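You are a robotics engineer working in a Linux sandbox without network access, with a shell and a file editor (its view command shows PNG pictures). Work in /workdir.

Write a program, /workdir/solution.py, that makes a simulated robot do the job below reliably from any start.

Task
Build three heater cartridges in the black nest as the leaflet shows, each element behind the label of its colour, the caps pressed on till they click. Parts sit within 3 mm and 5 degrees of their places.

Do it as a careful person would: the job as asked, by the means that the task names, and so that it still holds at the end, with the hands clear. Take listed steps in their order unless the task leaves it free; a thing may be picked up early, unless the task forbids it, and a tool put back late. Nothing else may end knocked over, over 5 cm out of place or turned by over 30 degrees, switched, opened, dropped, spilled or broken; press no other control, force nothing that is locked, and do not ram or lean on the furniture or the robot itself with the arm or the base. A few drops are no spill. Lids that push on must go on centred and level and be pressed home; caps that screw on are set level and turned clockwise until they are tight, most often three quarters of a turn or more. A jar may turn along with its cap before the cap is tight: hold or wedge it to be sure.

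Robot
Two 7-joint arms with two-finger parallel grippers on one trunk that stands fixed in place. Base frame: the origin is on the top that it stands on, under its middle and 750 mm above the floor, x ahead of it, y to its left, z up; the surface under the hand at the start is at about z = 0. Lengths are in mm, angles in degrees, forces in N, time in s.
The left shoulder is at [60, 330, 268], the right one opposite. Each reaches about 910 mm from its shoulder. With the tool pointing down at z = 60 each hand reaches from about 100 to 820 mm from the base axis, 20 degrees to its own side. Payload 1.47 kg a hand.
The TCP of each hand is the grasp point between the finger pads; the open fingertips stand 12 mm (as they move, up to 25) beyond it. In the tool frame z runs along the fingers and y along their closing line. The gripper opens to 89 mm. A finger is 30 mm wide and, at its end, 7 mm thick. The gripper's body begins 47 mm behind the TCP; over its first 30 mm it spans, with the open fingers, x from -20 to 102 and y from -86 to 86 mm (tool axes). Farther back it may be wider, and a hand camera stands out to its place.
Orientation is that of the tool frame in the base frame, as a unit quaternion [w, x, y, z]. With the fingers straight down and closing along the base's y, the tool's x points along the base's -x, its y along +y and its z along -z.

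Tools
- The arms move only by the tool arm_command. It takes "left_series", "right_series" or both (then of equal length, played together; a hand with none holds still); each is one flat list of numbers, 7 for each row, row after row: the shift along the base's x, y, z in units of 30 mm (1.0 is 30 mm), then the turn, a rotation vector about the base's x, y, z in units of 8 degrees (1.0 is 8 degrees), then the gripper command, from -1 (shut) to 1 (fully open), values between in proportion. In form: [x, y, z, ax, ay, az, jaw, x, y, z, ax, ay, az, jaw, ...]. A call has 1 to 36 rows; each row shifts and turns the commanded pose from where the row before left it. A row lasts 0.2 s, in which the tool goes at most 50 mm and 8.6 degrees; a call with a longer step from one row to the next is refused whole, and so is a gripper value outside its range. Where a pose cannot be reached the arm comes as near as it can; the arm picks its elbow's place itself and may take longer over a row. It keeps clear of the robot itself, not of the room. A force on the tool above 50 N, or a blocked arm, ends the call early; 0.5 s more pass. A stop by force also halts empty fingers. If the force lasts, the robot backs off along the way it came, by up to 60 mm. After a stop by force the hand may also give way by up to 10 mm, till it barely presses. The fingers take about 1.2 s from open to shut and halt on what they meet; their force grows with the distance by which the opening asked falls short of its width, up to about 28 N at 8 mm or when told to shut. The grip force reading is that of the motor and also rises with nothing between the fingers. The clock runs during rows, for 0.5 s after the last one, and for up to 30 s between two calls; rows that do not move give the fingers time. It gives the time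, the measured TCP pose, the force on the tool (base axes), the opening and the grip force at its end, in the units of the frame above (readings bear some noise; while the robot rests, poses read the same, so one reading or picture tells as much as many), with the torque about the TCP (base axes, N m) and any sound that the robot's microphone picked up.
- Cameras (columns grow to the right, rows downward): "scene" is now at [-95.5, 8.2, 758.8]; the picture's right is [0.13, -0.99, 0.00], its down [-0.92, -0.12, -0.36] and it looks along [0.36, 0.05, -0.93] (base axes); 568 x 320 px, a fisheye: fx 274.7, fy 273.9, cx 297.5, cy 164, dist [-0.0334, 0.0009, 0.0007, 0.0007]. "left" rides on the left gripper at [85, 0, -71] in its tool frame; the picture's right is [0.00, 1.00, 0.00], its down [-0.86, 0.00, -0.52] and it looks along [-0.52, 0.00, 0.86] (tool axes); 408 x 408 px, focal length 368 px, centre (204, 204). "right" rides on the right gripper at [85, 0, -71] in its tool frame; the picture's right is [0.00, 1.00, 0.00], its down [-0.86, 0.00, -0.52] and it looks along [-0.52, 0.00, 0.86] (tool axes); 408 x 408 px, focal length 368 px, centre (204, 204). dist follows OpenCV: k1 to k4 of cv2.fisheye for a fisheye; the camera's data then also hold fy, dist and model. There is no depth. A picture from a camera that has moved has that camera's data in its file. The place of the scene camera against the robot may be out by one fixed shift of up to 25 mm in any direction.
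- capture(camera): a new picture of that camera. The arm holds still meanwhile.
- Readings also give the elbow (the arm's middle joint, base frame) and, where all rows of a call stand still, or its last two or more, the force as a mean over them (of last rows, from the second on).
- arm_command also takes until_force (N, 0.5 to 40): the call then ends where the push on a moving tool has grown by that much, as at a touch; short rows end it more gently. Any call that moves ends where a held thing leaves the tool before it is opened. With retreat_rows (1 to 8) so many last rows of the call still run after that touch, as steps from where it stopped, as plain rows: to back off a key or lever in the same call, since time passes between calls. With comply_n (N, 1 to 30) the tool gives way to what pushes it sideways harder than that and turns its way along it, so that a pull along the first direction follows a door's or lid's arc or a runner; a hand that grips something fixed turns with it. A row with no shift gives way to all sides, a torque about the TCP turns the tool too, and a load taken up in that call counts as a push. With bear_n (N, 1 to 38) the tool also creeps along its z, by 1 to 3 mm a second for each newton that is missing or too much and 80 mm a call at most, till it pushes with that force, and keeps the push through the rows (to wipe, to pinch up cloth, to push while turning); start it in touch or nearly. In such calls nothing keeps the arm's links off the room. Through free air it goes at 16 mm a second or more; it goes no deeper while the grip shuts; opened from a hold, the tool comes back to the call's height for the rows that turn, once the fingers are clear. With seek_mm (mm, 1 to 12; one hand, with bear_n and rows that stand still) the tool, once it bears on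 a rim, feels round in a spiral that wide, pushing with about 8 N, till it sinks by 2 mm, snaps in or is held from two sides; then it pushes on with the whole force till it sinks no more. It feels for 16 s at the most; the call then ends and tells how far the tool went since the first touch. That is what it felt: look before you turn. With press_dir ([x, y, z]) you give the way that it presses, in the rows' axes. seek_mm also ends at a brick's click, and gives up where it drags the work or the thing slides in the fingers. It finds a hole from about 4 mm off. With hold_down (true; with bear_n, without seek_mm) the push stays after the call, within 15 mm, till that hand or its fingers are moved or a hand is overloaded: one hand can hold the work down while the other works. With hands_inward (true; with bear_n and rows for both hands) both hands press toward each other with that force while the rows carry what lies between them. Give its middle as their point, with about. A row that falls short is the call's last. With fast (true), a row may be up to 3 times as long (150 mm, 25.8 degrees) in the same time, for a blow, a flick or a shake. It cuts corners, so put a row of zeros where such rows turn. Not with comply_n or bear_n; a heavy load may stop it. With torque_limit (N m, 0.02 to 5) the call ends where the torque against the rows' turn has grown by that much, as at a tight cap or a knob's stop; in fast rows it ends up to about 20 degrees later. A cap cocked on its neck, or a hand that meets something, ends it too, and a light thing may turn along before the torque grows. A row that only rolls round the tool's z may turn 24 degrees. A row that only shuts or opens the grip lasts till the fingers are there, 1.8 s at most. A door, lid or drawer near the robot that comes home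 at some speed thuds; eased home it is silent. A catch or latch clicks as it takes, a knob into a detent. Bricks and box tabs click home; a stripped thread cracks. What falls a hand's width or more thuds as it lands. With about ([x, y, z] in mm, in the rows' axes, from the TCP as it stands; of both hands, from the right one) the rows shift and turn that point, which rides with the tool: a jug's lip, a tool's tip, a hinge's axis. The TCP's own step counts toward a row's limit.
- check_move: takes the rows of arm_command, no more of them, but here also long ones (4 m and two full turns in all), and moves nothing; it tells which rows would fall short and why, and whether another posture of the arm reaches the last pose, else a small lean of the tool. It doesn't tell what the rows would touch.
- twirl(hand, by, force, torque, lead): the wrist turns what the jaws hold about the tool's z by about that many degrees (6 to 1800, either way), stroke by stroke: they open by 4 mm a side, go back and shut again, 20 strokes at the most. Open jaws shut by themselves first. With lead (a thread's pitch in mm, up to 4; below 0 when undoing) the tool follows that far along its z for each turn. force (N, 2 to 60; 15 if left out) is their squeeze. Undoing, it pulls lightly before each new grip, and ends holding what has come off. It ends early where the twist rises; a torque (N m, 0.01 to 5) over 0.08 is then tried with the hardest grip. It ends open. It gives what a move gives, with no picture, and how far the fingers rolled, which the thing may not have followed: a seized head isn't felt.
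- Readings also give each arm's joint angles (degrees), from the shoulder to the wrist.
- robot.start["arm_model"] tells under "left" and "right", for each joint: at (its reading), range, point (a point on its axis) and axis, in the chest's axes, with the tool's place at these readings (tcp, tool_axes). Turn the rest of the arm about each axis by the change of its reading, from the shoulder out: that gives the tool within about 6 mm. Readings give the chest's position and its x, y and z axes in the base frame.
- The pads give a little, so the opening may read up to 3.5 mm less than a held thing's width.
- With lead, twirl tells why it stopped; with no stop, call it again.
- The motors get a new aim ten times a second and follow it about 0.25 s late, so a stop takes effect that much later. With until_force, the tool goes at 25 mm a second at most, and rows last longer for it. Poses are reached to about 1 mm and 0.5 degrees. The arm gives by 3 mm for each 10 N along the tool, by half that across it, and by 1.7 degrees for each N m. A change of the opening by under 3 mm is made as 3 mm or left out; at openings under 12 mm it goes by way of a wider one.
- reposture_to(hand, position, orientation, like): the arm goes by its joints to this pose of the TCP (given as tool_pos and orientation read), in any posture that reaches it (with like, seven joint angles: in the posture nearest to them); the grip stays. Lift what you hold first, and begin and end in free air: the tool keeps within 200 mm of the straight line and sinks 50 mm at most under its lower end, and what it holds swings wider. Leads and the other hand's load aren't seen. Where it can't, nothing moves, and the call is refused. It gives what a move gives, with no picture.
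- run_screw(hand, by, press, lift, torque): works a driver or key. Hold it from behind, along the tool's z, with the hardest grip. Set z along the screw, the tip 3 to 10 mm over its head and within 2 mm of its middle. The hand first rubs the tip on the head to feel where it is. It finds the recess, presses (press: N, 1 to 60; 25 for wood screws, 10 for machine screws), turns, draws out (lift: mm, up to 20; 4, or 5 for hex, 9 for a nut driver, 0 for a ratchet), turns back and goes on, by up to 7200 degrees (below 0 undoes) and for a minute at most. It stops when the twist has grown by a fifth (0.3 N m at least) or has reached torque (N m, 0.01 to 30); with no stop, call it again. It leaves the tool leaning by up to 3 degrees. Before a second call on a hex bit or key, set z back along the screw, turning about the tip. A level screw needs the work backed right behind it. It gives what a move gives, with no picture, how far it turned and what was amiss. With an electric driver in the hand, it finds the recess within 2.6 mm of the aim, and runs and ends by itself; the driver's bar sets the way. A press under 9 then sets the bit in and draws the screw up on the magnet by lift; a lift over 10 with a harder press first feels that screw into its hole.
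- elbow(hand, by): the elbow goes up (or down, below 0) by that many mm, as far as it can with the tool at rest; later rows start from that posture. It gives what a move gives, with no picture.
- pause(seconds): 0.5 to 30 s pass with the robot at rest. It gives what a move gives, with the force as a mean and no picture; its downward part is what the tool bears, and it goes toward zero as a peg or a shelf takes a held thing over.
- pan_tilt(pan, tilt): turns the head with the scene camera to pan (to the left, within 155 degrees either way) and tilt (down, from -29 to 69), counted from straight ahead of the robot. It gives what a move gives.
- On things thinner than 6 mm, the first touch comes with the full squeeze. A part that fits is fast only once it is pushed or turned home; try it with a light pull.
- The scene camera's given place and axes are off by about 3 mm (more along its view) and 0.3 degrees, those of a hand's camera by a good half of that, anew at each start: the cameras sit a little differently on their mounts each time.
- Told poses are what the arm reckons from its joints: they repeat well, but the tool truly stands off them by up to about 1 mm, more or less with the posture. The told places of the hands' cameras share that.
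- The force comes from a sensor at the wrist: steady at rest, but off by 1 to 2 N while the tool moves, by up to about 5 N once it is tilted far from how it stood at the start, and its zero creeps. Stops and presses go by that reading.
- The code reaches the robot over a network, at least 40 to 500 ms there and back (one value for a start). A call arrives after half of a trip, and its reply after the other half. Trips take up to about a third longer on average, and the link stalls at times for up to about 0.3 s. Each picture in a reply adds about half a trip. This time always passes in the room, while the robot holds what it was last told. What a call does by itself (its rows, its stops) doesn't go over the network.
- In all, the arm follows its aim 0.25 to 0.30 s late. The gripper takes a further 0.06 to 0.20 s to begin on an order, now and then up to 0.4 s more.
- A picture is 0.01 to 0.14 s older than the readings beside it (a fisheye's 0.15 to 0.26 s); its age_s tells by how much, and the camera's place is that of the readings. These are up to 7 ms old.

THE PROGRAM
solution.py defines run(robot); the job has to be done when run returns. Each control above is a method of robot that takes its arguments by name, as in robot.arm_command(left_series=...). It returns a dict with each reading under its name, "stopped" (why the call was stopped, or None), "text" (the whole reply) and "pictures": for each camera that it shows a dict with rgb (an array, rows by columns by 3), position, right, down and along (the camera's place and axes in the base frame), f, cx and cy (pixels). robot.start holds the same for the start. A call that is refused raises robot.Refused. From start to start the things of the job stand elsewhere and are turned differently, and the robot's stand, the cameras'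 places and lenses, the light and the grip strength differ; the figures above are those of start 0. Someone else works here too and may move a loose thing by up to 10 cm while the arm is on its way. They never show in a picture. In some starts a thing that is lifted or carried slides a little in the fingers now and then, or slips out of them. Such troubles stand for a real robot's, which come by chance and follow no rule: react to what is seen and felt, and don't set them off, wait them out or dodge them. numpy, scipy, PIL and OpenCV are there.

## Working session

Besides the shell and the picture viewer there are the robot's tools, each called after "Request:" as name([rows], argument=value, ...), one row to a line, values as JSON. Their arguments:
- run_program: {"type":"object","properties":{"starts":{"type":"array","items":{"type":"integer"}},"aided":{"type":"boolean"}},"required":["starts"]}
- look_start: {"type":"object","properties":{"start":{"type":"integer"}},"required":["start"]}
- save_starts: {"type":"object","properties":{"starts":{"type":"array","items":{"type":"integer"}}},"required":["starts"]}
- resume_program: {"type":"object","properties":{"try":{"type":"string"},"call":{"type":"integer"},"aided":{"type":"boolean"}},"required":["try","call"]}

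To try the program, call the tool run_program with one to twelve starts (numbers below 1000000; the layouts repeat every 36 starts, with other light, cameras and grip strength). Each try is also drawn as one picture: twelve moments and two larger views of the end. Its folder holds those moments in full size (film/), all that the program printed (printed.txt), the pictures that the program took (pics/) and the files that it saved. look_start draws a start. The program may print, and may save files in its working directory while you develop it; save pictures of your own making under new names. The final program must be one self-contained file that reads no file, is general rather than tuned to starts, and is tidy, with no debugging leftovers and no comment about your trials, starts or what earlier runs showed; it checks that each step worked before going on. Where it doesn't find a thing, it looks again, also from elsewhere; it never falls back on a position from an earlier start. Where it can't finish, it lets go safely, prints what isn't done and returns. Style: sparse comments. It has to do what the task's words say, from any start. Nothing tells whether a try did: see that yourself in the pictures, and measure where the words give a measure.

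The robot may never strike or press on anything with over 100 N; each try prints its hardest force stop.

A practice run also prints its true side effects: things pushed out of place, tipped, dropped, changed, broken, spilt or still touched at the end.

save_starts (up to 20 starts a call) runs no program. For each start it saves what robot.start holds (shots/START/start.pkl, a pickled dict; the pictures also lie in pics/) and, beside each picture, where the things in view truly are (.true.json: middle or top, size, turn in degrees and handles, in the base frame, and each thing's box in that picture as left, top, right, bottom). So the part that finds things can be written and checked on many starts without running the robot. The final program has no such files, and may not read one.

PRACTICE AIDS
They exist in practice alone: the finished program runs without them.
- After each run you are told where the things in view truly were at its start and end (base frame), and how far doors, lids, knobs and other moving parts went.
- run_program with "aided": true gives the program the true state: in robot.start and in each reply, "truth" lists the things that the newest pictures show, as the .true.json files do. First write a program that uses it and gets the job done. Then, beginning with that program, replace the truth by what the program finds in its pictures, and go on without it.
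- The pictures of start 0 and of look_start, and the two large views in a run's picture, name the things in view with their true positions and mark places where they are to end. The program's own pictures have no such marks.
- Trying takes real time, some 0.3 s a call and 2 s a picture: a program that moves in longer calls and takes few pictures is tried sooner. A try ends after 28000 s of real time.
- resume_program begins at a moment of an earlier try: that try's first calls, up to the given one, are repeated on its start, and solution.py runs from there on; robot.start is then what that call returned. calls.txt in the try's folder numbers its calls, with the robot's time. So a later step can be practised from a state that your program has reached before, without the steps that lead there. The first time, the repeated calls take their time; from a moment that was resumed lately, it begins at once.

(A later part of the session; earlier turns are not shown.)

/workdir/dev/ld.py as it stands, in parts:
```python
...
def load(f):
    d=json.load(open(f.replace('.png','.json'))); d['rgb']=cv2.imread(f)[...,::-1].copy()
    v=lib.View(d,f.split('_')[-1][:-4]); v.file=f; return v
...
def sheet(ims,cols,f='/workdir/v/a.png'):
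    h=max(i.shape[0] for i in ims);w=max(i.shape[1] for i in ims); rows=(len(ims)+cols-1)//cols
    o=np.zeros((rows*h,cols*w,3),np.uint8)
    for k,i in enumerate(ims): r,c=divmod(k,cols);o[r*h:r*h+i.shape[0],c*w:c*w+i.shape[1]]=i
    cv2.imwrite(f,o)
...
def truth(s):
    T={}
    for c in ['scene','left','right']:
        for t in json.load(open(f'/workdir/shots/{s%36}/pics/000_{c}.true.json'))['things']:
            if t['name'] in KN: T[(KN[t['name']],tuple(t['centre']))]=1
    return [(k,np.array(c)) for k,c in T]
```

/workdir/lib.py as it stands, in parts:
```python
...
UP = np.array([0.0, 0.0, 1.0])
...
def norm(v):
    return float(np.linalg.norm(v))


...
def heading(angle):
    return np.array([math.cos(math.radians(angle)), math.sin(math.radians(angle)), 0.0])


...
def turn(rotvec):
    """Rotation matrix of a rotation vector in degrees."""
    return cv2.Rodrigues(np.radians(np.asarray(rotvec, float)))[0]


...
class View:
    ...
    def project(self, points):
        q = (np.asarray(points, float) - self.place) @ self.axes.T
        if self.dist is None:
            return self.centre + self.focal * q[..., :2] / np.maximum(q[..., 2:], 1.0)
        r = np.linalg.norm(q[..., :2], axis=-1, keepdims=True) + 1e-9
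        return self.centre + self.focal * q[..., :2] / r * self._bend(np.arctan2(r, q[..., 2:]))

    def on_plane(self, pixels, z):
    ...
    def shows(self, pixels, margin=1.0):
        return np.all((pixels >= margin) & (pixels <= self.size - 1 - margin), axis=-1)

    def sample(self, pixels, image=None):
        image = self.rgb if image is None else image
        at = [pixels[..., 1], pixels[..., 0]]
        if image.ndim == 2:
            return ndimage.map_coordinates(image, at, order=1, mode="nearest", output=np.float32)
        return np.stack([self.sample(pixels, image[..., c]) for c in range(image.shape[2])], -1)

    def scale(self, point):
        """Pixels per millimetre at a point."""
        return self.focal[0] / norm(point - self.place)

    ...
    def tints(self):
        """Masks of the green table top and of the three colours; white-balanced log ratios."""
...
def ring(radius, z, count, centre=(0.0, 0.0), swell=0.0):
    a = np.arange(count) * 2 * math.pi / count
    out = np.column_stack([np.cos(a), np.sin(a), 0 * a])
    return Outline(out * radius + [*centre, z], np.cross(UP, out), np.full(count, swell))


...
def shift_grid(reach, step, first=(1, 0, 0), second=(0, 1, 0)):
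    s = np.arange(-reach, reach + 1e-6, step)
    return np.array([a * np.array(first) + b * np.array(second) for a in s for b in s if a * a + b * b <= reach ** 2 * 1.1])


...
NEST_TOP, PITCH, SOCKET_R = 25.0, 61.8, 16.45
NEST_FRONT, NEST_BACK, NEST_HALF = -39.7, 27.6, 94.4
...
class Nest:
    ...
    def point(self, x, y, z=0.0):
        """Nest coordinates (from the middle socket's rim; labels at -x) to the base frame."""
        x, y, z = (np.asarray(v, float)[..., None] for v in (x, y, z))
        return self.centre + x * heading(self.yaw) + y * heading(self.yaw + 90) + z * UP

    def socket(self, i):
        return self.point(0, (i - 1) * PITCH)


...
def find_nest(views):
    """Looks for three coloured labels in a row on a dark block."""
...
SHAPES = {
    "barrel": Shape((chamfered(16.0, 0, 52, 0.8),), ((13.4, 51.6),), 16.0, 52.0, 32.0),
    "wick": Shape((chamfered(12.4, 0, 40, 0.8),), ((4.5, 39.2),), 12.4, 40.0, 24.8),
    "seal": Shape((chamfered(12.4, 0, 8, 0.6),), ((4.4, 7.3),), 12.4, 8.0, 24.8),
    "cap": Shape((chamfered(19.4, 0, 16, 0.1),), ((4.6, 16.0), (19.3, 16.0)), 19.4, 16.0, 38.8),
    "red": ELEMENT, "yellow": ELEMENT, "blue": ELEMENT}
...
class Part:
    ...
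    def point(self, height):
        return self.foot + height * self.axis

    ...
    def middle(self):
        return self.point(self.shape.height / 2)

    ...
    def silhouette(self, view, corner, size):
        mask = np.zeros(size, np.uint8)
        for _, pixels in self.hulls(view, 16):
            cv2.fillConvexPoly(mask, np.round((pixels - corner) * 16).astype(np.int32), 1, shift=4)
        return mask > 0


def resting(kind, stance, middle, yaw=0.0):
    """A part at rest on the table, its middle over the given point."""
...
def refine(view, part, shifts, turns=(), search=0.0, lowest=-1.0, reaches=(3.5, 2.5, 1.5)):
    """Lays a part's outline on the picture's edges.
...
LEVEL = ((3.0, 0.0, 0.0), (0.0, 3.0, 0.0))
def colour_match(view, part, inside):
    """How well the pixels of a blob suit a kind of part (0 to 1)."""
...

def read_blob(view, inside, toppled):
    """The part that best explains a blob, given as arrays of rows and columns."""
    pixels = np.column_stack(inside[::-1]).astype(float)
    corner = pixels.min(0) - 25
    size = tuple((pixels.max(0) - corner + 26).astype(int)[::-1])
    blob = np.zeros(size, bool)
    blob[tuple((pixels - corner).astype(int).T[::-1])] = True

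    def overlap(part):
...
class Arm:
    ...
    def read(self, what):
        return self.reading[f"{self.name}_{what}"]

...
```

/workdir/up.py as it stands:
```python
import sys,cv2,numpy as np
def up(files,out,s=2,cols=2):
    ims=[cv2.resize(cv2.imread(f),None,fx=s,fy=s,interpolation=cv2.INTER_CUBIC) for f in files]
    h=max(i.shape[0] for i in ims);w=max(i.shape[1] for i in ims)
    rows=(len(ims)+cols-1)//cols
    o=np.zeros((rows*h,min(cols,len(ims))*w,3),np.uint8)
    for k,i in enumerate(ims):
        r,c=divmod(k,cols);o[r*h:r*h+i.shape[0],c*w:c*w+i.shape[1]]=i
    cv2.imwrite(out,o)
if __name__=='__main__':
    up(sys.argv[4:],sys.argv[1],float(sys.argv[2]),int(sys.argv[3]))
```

```bash
cd /workdir && cat > /tmp/a.py <<'E'
import sys; sys.path.insert(0,'dev')
from ld import *
rows=[]
for s in range(36):
    T=truth(s)
    for k,c in T:
        r=min(np.hypot(c[0]-60,c[1]-330),np.hypot(c[0]-60,c[1]+330))
        if r<210: rows.append((round(r),s,k,c[:2].tolist()))
rows.sort(); print(len(rows)); print(rows)
print([len(truth(s)) for s in range(36)])
md=[]
for s in range(36):
    T=truth(s); P=np.array([c[:2] for k,c in T]); D=np.linalg.norm(P[:,None]-P[None],axis=-1)+np.eye(len(P))*1e3
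    md.append(round(D.min()))
print(md)
E
python3 /tmp/a.py
```

```text
118
[(91, 28, 'wick', [109.0, -253.0]), (93, 33, 'seal', [139.0, -280.0]), (101, 7, 'seal', [48.0, -230.0]), (107, 11, 'cap', [58.0, -223.0]), (108, 20, 'cap', [162.0, -295.0]), (111, 27, 'red', [170.0, 313.0]), (112, 14, 'barrel', [95.0, 224.0]), (114, 8, 'cap', [104.0, -225.0]), (114, 8, 'wick', [173.0, -344.0]), (116, 16, 'blue', [159.0, 270.0]), (119, 25, 'wick', [31.0, -215.0]), (121, 21, 'red', [137.0, 237.0]), (122, 5, 'blue', [182.0, 326.0]), (122, 7, 'blue', [84.0, 210.0]), (122, 31, 'cap', [149.0, -246.0]), (123, 4, 'blue', [164.0, 265.0]), (124, 22, 'wick', [143.0, -238.0]), (130, 30, 'barrel', [36.0, 202.0]), (132, 0, 'wick', [47.0, -199.0]), (132, 13, 'barrel', [117.0, 211.0]), (132, 35, 'cap', [98.0, -204.0]), (134, 15, 'blue', [193.0, 312.0]), (136, 3, 'wick', [179.0, -264.0]), (136, 18, 'barrel', [122.0, 209.0]), (136, 21, 'cap', [63.0, -194.0]), (136, 29, 'blue', [147.0, 226.0]), (137, 18, 'wick', [197.0, -320.0]), (138, 14, 'cap', [170.0, -247.0]), (139, 4, 'cap', [114.0, -202.0]), (139, 11, 'seal', [-73.0, -289.0]), (139, 15, 'cap', [162.0, -235.0]), (140, 1, 'cap', [199.0, -314.0]), (140, 8, 'barrel', [49.0, 190.0]), (141, 12, 'blue', [193.0, 376.0]), (141, 13, 'cap', [149.0, -220.0]), (141, 17, 'barrel', [117.0, 201.0]), (142, 16, 'seal', [67.0, -188.0]), (144, 19, 'cap', [201.0, -299.0]), (146, 17, 'seal', [201.0, -293.0]), (146, 21, 'blue', [204.0, 306.0]), (150, 11, 'cap', [190.0, -404.0]), (150, 22, 'barrel', [196.0, 267.0]), (150, 35, 'blue', [209.0, 310.0]), (151, 23, 'cap', [210.0, -316.0]), (151, 28, 'red', [173.0, 230.0]), (152, 0, 'cap', [208.0, -295.0]), (154, 29, 'cap', [197.0, -260.0]), (154, 30, 'cap', [202.0, -389.0]), (155, 14, 'wick', [191.0, -412.0]), (155, 24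, 'blue', [199.0, 262.0]), (156, 3, 'blue', [121.0, 186.0]), (156, 11, 'seal', [202.0, -265.0]), (156, 12, 'barrel', [204.0, 269.0]), (157, 10, 'cap', [95.0, -177.0]), (157, 17, 'blue', [205.0, 269.0]), (158, 26, 'blue', [137.0, 192.0]), (158, 34, 'cap', [214.0, -295.0]), (159, 10, 'blue', [218.0, 316.0]), (160, 17, 'wick', [94.0, -174.0]), (161, 26, 'cap', [219.0, -305.0]), (162, 6, 'blue', [214.0, 281.0]), (162, 11, 'seal', [152.0, -197.0]), (163, 20, 'wick', [185.0, -225.0]), (163, 28, 'yellow', [221.0, 354.0]), (164, 25, 'barrel', [203.0, 249.0]), (165, 17, 'wick', [148.0, -191.0]), (165, 32, 'cap', [148.0, -190.0]), (166, 4, 'cap', [188.0, -225.0]), (167, 13, 'blue', [183.0, 217.0]), (167, 14, 'seal', [118.0, -173.0]), (169, 33, 'wick', [202.0, 239.0]), (171, 14, 'red', [210.0, 248.0]), (176, 1, 'blue', [153.0, 180.0]), (176, 26, 'seal', [219.0, -405.0]), (176, 33, 'cap', [94.0, -157.0]), (177, 27, 'wick', [12.0, -160.0]), (178, 28, 'cap', [236.0, -304.0]), (179, 9, 'barrel', [163.0, 184.0]), (179, 9, 'blue', [234.0, 286.0]), (179, 11, 'red', [157.0, 180.0]), (179, 12, 'seal', [235.0, -291.0]), (181, 12, 'seal', [67.0, -149.0]), (181, 25, 'cap', [229.0, -266.0]), (181, 29, 'wick', [182.0, -196.0]), (182, 29, 'red', [237.0, 286.0]), (183, 28, 'seal', [192.0, -203.0]), (184, 5, 'cap', [234.0, -269.0]), (185, 3, 'cap', [236.0, -387.0]), (186, 5, 'wick', [86.0, -146.0]), (187, 21, 'wick', [113.0, -151.0]), (188, 17, 'cap', [246.0, -359.0]), (189, 28, 'blue', [239.0, 269.0]), (191, 8, 'seal', [100.0, -143.0]), (191, 34, 'wick', [148.0, -161.0]), (192, 10, 'cap', [226.0, -234.0]), (192, 25, 'cap', [245.0, -381.0]), (197, 25, 'blue', [123.0, 143.0]), (198, 8, 'blue', [258.0, 321.0]), (198, 21, 'barrel', [-22.0, 150.0]), (198, 30, 'cap', [228.0, -225.0]), (198, 30, 'seal',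 [258.0, -320.0]), (198, 35, 'barrel', [117.0, 140.0]), (199, 19, 'barrel', [115.0, 139.0]), (200, 30, 'blue', [221.0, 212.0]), (204, 8, 'cap', [263.0, -310.0]), (204, 11, 'wick', [259.0, -283.0]), (204, 26, 'barrel', [209.0, 190.0]), (204, 27, 'seal', [163.0, 154.0]), (205, 14, 'blue', [171.0, 158.0]), (205, 15, 'barrel', [206.0, 474.0]), (206, 25, 'seal', [102.0, -128.0]), (207, 20, 'barrel', [74.0, 123.0]), (207, 31, 'blue', [259.0, 274.0]), (208, 2, 'wick', [262.0, 282.0]), (208, 19, 'wick', [255.0, -402.0]), (208, 23, 'wick', [98.0, -125.0]), (208, 26, 'wick', [249.0, -242.0]), (210, 6, 'cap', [117.0, -128.0])]
[15, 12, 13, 14, 14, 15, 14, 15, 15, 13, 14, 15, 14, 15, 15, 13, 12, 15, 13, 14, 15, 13, 11, 15, 15, 15, 13, 14, 14, 14, 15, 13, 13, 15, 15, 14]
[60, 69, 69, 56, 62, 61, 58, 67, 54, 75, 51, 58, 67, 57, 61, 52, 80, 57, 66, 59, 62, 64, 67, 50, 65, 80, 63, 84, 58, 46, 46, 54, 58, 66, 59, 61]
```

```bash
cd /workdir && ls runs/005_start0/film runs/006_start0/film; python3 -c "
from PIL import Image
import glob
for f in sorted(glob.glob('runs/006_start0/film/*'))[:20]: print(f, Image.open(f).size)"; cat runs/009_start11/calls.txt | cut -c1-150 | head -20
```

```text
runs/005_start0/film:
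00_0s.png
01_7s.png
02_14s.png
03_14s.png
04_20s.png
05_27s.png
06_33s.png
07_39s.png
08_45s.png
09_45s.png
10_52s.png
11_52s.png

runs/006_start0/film:
00_0s.png
01_7s.png
02_12s.png
03_17s.png
04_23s.png
05_30s.png
06_41s.png
07_46s.png
08_51s.png
09_57s.png
10_63s.png
11_63s.png
runs/006_start0/film/00_0s.png (640, 400)
runs/006_start0/film/01_7s.png (640, 400)
runs/006_start0/film/02_12s.png (640, 400)
runs/006_start0/film/03_17s.png (640, 400)
runs/006_start0/film/04_23s.png (640, 400)
runs/006_start0/film/05_30s.png (640, 400)
runs/006_start0/film/06_41s.png (640, 400)
runs/006_start0/film/07_46s.png (640, 400)
runs/006_start0/film/08_51s.png (640, 400)
runs/006_start0/film/09_57s.png (640, 400)
runs/006_start0/film/10_63s.png (640, 400)
runs/006_start0/film/11_63s.png (640, 400)
1 2.0 s arm_command
2 3.2 s reposture_to
3 5.1 s reposture_to
4 6.2 s arm_command
5 6.3 s capture
6 6.5 s capture
7 8.2 s arm_command
8 8.3 s capture
9 8.5 s capture
10 10.3 s arm_command
11 10.4 s capture
12 10.6 s capture
13 12.3 s arm_command
14 12.4 s capture
15 12.6 s capture
16 14.3 s arm_command
17 14.5 s capture
18 14.6 s capture
19 16.0 s pan_tilt
20 16.1 s capture
```

View /workdir/runs/006_start0/film.png

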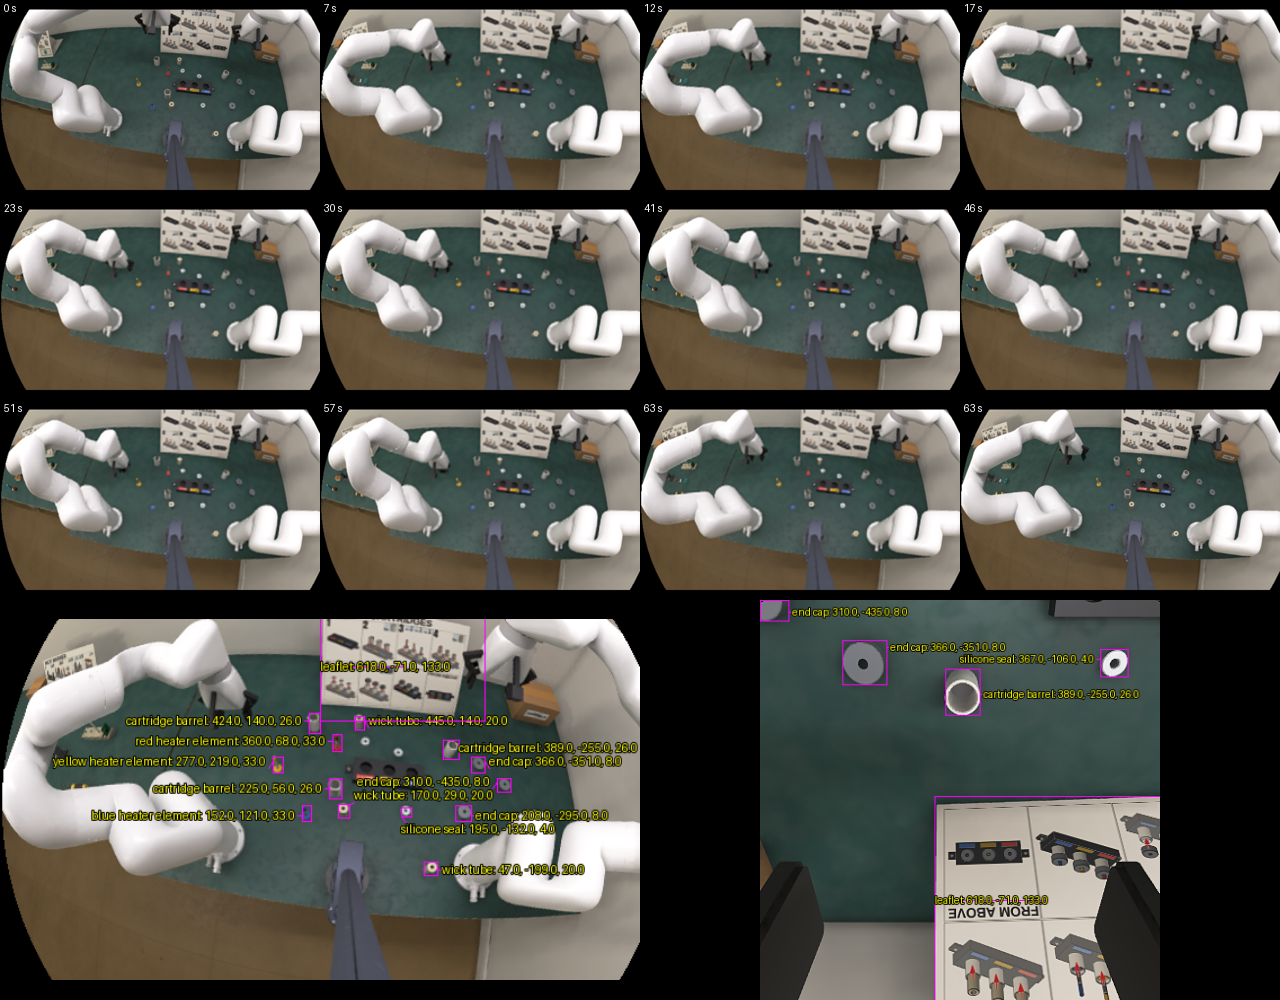

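```bash
cd /workdir && python3 up.py v/a.png 1 5 runs/009_start14/pics/0{06,09,13,16,19}_left.png runs/009_start14/pics/0{07,10,14,17,20}_right.png; ls runs/009_start14/pics | grep png | tr '\n' ' '
```

```text
000_left.png 000_right.png 000_scene.png 006_left.png 007_right.png 009_left.png 010_right.png 013_left.png 014_right.png 016_left.png 017_right.png 019_left.png 020_right.png 023_scene.png 027_left.png 029_left.png 031_left.png 034_left.png 039_right.png 041_right.png 043_right.png 046_right.png 048_scene.png 
```

View /workdir/v/a.png

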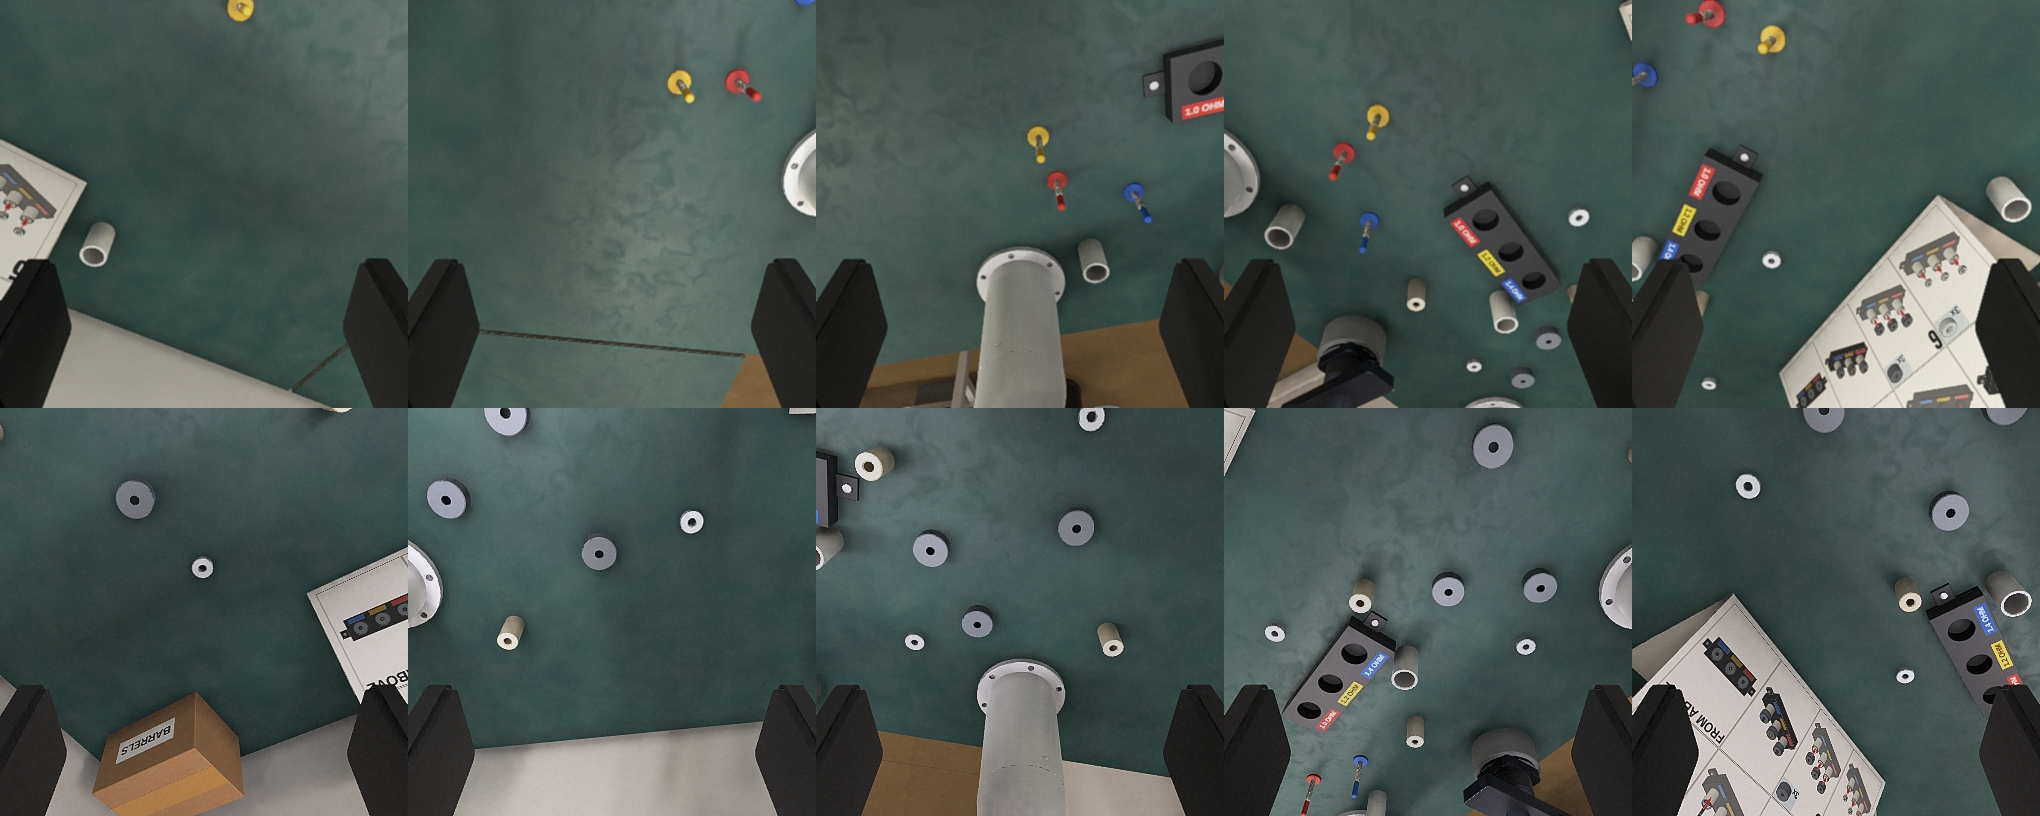

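```bash
cd /workdir && python3 - <<'E'
import re
s=open('src/30_parts.py').read()
a=s.index('def read_blob')
s=s[:a]+'''def read_blob(view, inside, hidden, toppled):
    """The part that best explains a blob, given as arrays of rows and columns."""
    pixels = np.column_stack(inside[::-1]).astype(float)
    corner = pixels.min(0) - 40
    size = tuple((pixels.max(0) - corner + 41).astype(int)[::-1])
    blob = np.zeros(size, bool)
    blob[tuple((pixels - corner).astype(int).T[::-1])] = True
    left, top = corner.astype(int) + 40
    shown = ~np.pad(hidden, 40, constant_values=True)[top:top + size[0], left:left + size[1]]

    def overlap(part):
        mask = part.silhouette(view, corner, size)
        return np.sum(mask & blob) / (np.sum((mask & shown) | blob) + 0.3 * np.sum(mask & ~shown))

    def centred(part):
        for _ in range(3):
            rows, columns = np.nonzero(part.silhouette(view, corner, size) & shown)
            if len(rows):
                here, there = view.on_plane([corner + [columns.mean(), rows.mean()], pixels.mean(0)], part.middle[2])
                part = part.moved(there - here)
        return part

    guesses = []
    for kind, shape in SHAPES.items():
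        spot = view.on_plane(pixels.mean(0), shape.height / 3)
        match = colour_match(view, resting(kind, "upright", spot), inside)
        if match < 0.35:
            continue
        stances = [("upright", 0.0, 1.0)]
        if toppled:
            stances += [("lying", yaw, 0.93) for yaw in range(0, 360, 15)]
            stances += [("inverted", 0.0, 0.93)] if kind in ("barrel", "cap") else []
        parts = [(centred(resting(kind, stance, spot, yaw)), prior) for stance, yaw, prior in stances]
        guesses += sorted(((overlap(p), match * prior, p) for p, prior in parts), key=lambda g: -g[0])[:3]
    best = None
    for fit, match, part in sorted(guesses, key=lambda g: -g[0] * g[1])[:4]:
        if fit > 0.45:
            part = refine(view, part, LEVEL, [8 * UP] if part.stance == "lying" else [])
            part.score = match * overlap(part) * (0.35 + 0.65 * part.score)
            best = part if best is None or part.score > best.score else best
    return best


def on_table(p):
    return -200 < p[0] < 720 and abs(p[1]) < 560


def detect(view, hidden, toppled=False):
    """The loose parts that stand out against the table in one picture, outside the hidden mask."""
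    labels, _ = ndimage.label(ndimage.binary_opening(~view.tints["table"] & ~hidden, np.ones((2, 2))), np.ones((3, 3)))
    found = []
    for k, box in enumerate(ndimage.find_objects(labels)):
        rows, columns = np.nonzero(ndimage.binary_fill_holes(labels[box] == k + 1))
        inside = (rows + box[0].start, columns + box[1].start)
        pixels = np.column_stack(inside[::-1])
        spot = view.on_plane(pixels.mean(0), 15.0)
        area = len(pixels) / view.scale(spot) ** 2
        if len(pixels) > 20 and 200 < area < 4500 and on_table(spot) and view.shows(pixels).all():
            part = read_blob(view, inside, hidden, toppled)
            if part is not None and part.score > 0.35:
                found.append(part)
    return found


'''
open('src/30_parts.py','w').write(s)
E
cat > src/35_hand.py <<'E'
# ---------------------------------------------------------------- the hand's shape

FULL_OPENING = 89.0
FINGER = ((0.0, 7.5), (32.0, 13.0), (55.0, 36.0), (72.0, 42.0))   # distance from the tip, thickness


def tip_depth(opening):
    """How far the fingertips stand beyond the TCP; they move on a linkage."""
    return math.sqrt(55.0 ** 2 - ((opening - 17.0) / 2) ** 2) - 29.8


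def finger_points(opening, side):
    return np.array([[x, side * (opening / 2 + share * np.interp(back, *zip(*FINGER))), tip_depth(opening) - back]
                     for back in range(0, 73, 8) for x in (-15, -7.5, 0, 7.5, 15) for share in (0, 0.5, 1)])


def hand_points(opening):
    """Points on the fingers, the gripper's body, its camera and the wrist, in the tool's axes."""
    body = [[x, y, -47] for x in range(-20, 21, 10) for y in range(-50, 51, 10)]
    camera = [[x, y, z] for x in range(30, 103, 12) for y in range(-24, 25, 12) for z in (-47, -77)]
    wrist = [ring(48, z, 20).points for z in range(-77, -300, -30)]
    return np.concatenate([finger_points(opening, 1), finger_points(opening, -1), body, camera, *wrist])


def tool_axes(yaw, lean=0.0):
    """Fingers down, camera on the side that yaw points to; lean tips the wrist to that side."""
    x, y = heading(yaw), heading(yaw - 90)
    return turn(-lean * y) @ np.column_stack([x, y, -UP])


@dataclass
class Pose:
    at: np.ndarray
    yaw: float
    lean: float = 0.0

    @property
    def axes(self):
        return tool_axes(self.yaw, self.lean)

    def moved(self, shift):
        return replace(self, at=self.at + shift)


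E
cat > src/37_bench.py <<'E'
# ---------------------------------------------------------------- what is on the table

CELL, CORNER, CELLS = 5.0, np.array([-200.0, -640.0]), (193, 257)
TALL = 285.0
WALL_Y = -545.0
POST = ((0, 0, 56, 0, 62), (-5, 0, 36, 0, 900), (40, 0, 34, 125, 168))
STACK_TOP = 82.0
STOCK = {"barrel": 3, "wick": 3, "seal": 3, "cap": 3, "red": 1, "yellow": 1, "blue": 1}


def paint(mask, view, points):
    """Fills the outline of a convex thing into a mask."""
    points = points[(points - view.place) @ view.axes[2] > 15]
    if len(points) > 2:
        pixels = np.clip(view.project(points), -20000, 20000).astype(np.float32)
        cv2.fillConvexPoly(mask, np.round(cv2.convexHull(pixels)).astype(np.int32), 1)


def drum(x, y, radius, low, high):
    return np.concatenate([ring(radius, z, 20, (x, y)).points for z in np.linspace(low, high, 2 + int((high - low) / 40))])


class Bench:
    """The nest, the loose parts and the tall things, as far as they have been seen."""

    def __init__(self, shoulders, nest):
        self.shoulders, self.nest = shoulders, nest
        self.parts, self.built = [], [[], [], []]
        self.cells = np.dstack([np.moveaxis(np.indices(CELLS), 0, -1) * CELL + CORNER, np.zeros(CELLS)])
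        self.bare = np.zeros(CELLS, bool)
        self.room = np.zeros(CELLS)

    def robot_drums(self):
        """Upright cylinders (x, y, radius, low, high) for the post and the arms' bases."""
        return list(POST) + [(*s[:2], r, 0, z) for s in self.shoulders for r, z in ((63, 12), (48, 150))]

    def stack_drums(self):
        return [(*self.nest.socket(i)[:2], 20, 0, STACK_TOP) for i in range(3) if self.built[i]]

    def drums(self, skip=()):
        drums = self.robot_drums() + self.stack_drums()
        drums += [(*self.nest.point(x, y)[:2], 19, 0, NEST_TOP) for x in (-24, 12) for y in np.linspace(-79, 79, 9)]
        drums += [(*self.nest.point(-6, y)[:2], 18, 0, 9) for y in (-108, 108)]
        for part in self.parts:
            if part not in skip:
                shape = part.shape
                if part.stance == "lying":
                    drums += [(*part.point(h)[:2], shape.radius, 0, 2 * shape.radius) for h in np.linspace(4, shape.height - 4, 4)]
                else:
                    drums.append((*part.foot[:2], shape.radius, 0, shape.height))
        return np.array(drums, float)

    def clearance(self, points, skip=()):
        """How far the points keep from everything but the table top and the skipped parts."""
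        x, y, radius, low, high = self.drums(skip).T
        out = np.hypot(points[:, :1] - x, points[:, 1:2] - y) - radius
        over = np.maximum(points[:, 2:] - high, np.where(low > 0, low, -99) - points[:, 2:])
        near = np.hypot(np.maximum(out, 0), np.maximum(over, 0)) + np.minimum(np.maximum(out, over), 0)
        room = ndimage.map_coordinates(self.room, ((points[:, :2] - CORNER) / CELL).T, order=1, mode="nearest")
        tall = np.maximum(room + 0.2 * points[:, 2], points[:, 2] - TALL)
        return float(min(near.min(), tall.min(), (points[:, 1] - WALL_Y).min()))

    def hidden(self, view):
        """Where the fingers, the robot and the nest show in a picture."""
        mask = np.zeros(view.size[::-1], np.uint8)
        for x, y, radius, low, high in self.robot_drums() + self.stack_drums():
            paint(mask, view, drum(x, y, radius + 2, low, min(high + 1, view.place[2] - 30)))
        for xs, ys, top in (((NEST_FRONT - 2, NEST_BACK + 2), (-NEST_HALF - 2, NEST_HALF + 2), 1), ((-23, 11), (-123, 123), -17)):
            paint(mask, view, self.nest.point(*np.reshape(np.meshgrid(xs, ys, (top, -NEST_TOP)), (3, -1))))
        if view.camera != "scene":
            for side in (1, -1):
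                paint(mask, view, view.tool_at + finger_points(view.opening, side) @ view.tool_axes.T)
        return ndimage.binary_dilation(mask, iterations=2)

    def wanted(self, kind):
        return STOCK[kind] - sum(stack.count(kind) for stack in self.built)

    def loose(self, kind):
        return sorted((p for p in self.parts if p.kind == kind), key=lambda p: -p.score)[:self.wanted(kind)]

    def missing(self):
        return [kind for kind in STOCK if len([p for p in self.loose(kind) if p.score > 0.5]) < self.wanted(kind)]

    def observe(self, view, toppled=False):
        """Brings the parts and the map of bare table up to date; returns the parts that the picture shows."""
        table = view.tints["table"].astype(np.float32)

        def green(points):
            pixels = view.project(points)
            return view.sample(pixels, table) * view.shows(pixels) * ((points - view.place) @ view.axes[2] > 20)

        self.bare |= green(self.cells) > 0.9
        self.parts = [p for p in self.parts if np.mean(green(p.middle + shift_grid(7, 3.5))) < 0.85]
        found = []
        for part in detect(view, self.hidden(view), toppled):
            if self.on_fixture(part):
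                continue
            part.score *= float(np.interp(view.scale(part.middle), [0.5, 1.0, 1.6], [0.7, 0.9, 1.0]))
            rivals = [p for p in self.parts if norm((p.middle - part.middle)[:2]) < 0.8 * (p.shape.radius + part.shape.radius)]
            if all(p.score < part.score + 0.05 for p in rivals):
                self.parts = [p for p in self.parts if p not in rivals] + [part]
                found.append(part)
        self.map_tall_things()
        return found

    def on_fixture(self, part):
        x, y, _ = turn([0, 0, -self.nest.yaw]) @ (part.middle - self.nest.centre)
        return ((NEST_FRONT < x < NEST_BACK and abs(y) < NEST_HALF) or (abs(x + 6) < 15 and abs(y) < 122)
                or any(low == 0 and norm(part.middle[:2] - (cx, cy)) < r + 4 for cx, cy, r, low, _ in self.robot_drums()))

    def map_tall_things(self):
        """Wide patches that never showed bare table are taken to be tall: the leaflet, a carton, a wall."""
        x, y = self.cells[..., 0], self.cells[..., 1]
        unseen = ~self.bare & ((x > self.nest.centre[0] + 70) | (np.abs(y) > 500))
        unseen = ndimage.binary_opening(np.pad(unseen, 6, mode="edge"), np.ones((11, 11)))[6:-6, 6:-6]
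        self.room = CELL * (ndimage.distance_transform_edt(~unseen) - ndimage.distance_transform_edt(unseen))


E
cat src/0*.py src/1*.py src/2*.py src/3*.py > lib.py
cat >> dev/ld.py <<'E'

CAM_AT=np.array([85.,0,-71]); CAM_AX=np.array([[0,1,0],[-.857,0,-.515],[-.515,0,.857]])
def hand(v,opening=88.7):
    if v.camera!='scene':
        v.tool_axes=v.told_axes.T@CAM_AX; v.tool_at=v.told_place-v.tool_axes@CAM_AT; v.opening=opening
    return v
E
cat > /tmp/b.py <<'E'
import sys,time; sys.path.insert(0,'dev')
from ld import *
ims=[]
for s in (11,12,14,16):
    fs=sorted(glob.glob(f'runs/009_start{s}/pics/*.png'))
    V=[hand(load(f)) for f in fs]
    sv=[v for v in V if 3<int(v.file.split('/')[-1][:3])<22]
    nest=lib.find_nest(sv)
    B=lib.Bench([np.array([60,330,268.]),np.array([60,-330,268.])],nest)
    t=time.time()
    for v in sv: B.observe(v)
    print(s,'t',round(time.time()-t,1),'missing',B.missing())
    T=truth(s)
    for p in sorted(B.parts,key=lambda p:p.kind):
        d=min((np.linalg.norm(c[:2]-p.foot[:2]),k) for k,c in T)
        print('  ',p.kind,p.foot[:2].round(),round(p.score,2),round(d[0],1),d[1] if d[1]!=p.kind else '',end=';')
    print()
    im=np.dstack([B.bare*120,np.clip(B.room*2+100,0,255),(B.room<0)*255]).astype(np.uint8)[::-1,::-1]
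    ims.append(cv2.resize(im,None,fx=2,fy=2))
    if s==14:
        for v in sv[4:8]:
            h=B.hidden(v); im=v.rgb[...,::-1].astype(np.uint8).copy(); im[h^lib.ndimage.binary_erosion(h)]=(0,0,255); ims.append(im)
sheet(ims,4)
E
python3 /tmp/b.py
```

```text
11 t 1.4 missing []
   barrel [291. 110.] 0.64 1.1 ;   barrel [375. 251.] 0.74 1.6 ;   barrel [318. -44.] 0.72 2.9 ;   blue [229. 165.] 0.65 1.8 ;   cap [ 191. -404.] 0.69 0.7 ;   cap [  58. -222.] 0.68 1.3 ;   cap [ 314. -245.] 0.79 2.1 ;   red [157. 179.] 0.59 0.7 ;   seal [ -73. -288.] 0.52 0.8 ;   seal [ 203. -263.] 0.7 1.9 ;   seal [ 152. -195.] 0.66 1.8 ;   wick [ 259. -282.] 0.76 1.4 ;   wick [ 305. -153.] 0.71 2.6 ;   wick [ 368. -172.] 0.77 2.8 ;   yellow [351. 113.] 0.66 0.7 ;
12 t 1.3 missing []
   barrel [386. 188.] 0.68 2.6 ;   barrel [204. 270.] 0.77 1.1 ;   barrel [443. 104.] 0.66 1.6 ;   blue [193. 378.] 0.65 2.4 ;   cap [186. -71.] 0.64 1.1 ;   cap [ 233. -163.] 0.71 1.1 ;   cap [ 368. -190.] 0.72 0.7 ;   red [380. 258.] 0.7 3.3 ;   seal [ 305. -188.] 0.79 64.3 cap;   seal [  65. -151.] 0.59 3.3 ;   seal [ 236. -290.] 0.69 0.7 ;   wick [180. 132.] 0.73 1.5 ;   wick [ 442. -183.] 0.81 1.5 ;   wick [394.  -4.] 0.71 1.5 ;   yellow [398. 428.] 0.66 4.1 ;
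14 t 1.2 missing []
   barrel [ 99. 222.] 0.61 4.7 ;   barrel [229. -62.] 0.71 6.4 ;   barrel [583. 250.] 0.6 3.2 ;   blue [173. 159.] 0.65 2.7 ;   cap [ 166. -248.] 0.69 4.4 ;   cap [ 312. -328.] 0.78 3.0 ;   cap [ 251. -177.] 0.74 2.8 ;   red [213. 249.] 0.6 2.6 ;   seal [ 112. -171.] 0.62 6.1 ;   seal [ 419. -308.] 0.74 1.5 ;   seal [391.   9.] 0.64 5.9 ;   wick [ 187. -415.] 0.75 5.2 ;   wick [155.  33.] 0.7 5.1 ;   wick [ 331. -115.] 0.75 4.4 ;   yellow [273. 256.] 0.73 2.9 ;
16 t 1.2 missing ['seal']
   barrel [297. 506.] 0.63 167.3 yellow;   barrel [275. 306.] 0.78 1.2 ;   barrel [430. 145.] 0.74 1.4 ;   blue [158. 271.] 0.68 1.5 ;   cap [ 402. -136.] 0.75 1.4 ;   cap [ 324. -134.] 0.73 1.8 ;   cap [ 154. -103.] 0.55 3.1 ;   red [275. 397.] 0.53 91.6 barrel;   seal [147. 181.] 0.67 90.0 blue;   seal [  69. -187.] 0.52 1.9 ;   seal [75. 36.] 0.5 3.0 ;   wick [393.  10.] 0.74 0.6 ;   wick [205.  79.] 0.77 1.9 ;   wick [ 598. -215.] 0.68 1.2 ;   yellow [415. 389.] 0.66 2.0 ;
```

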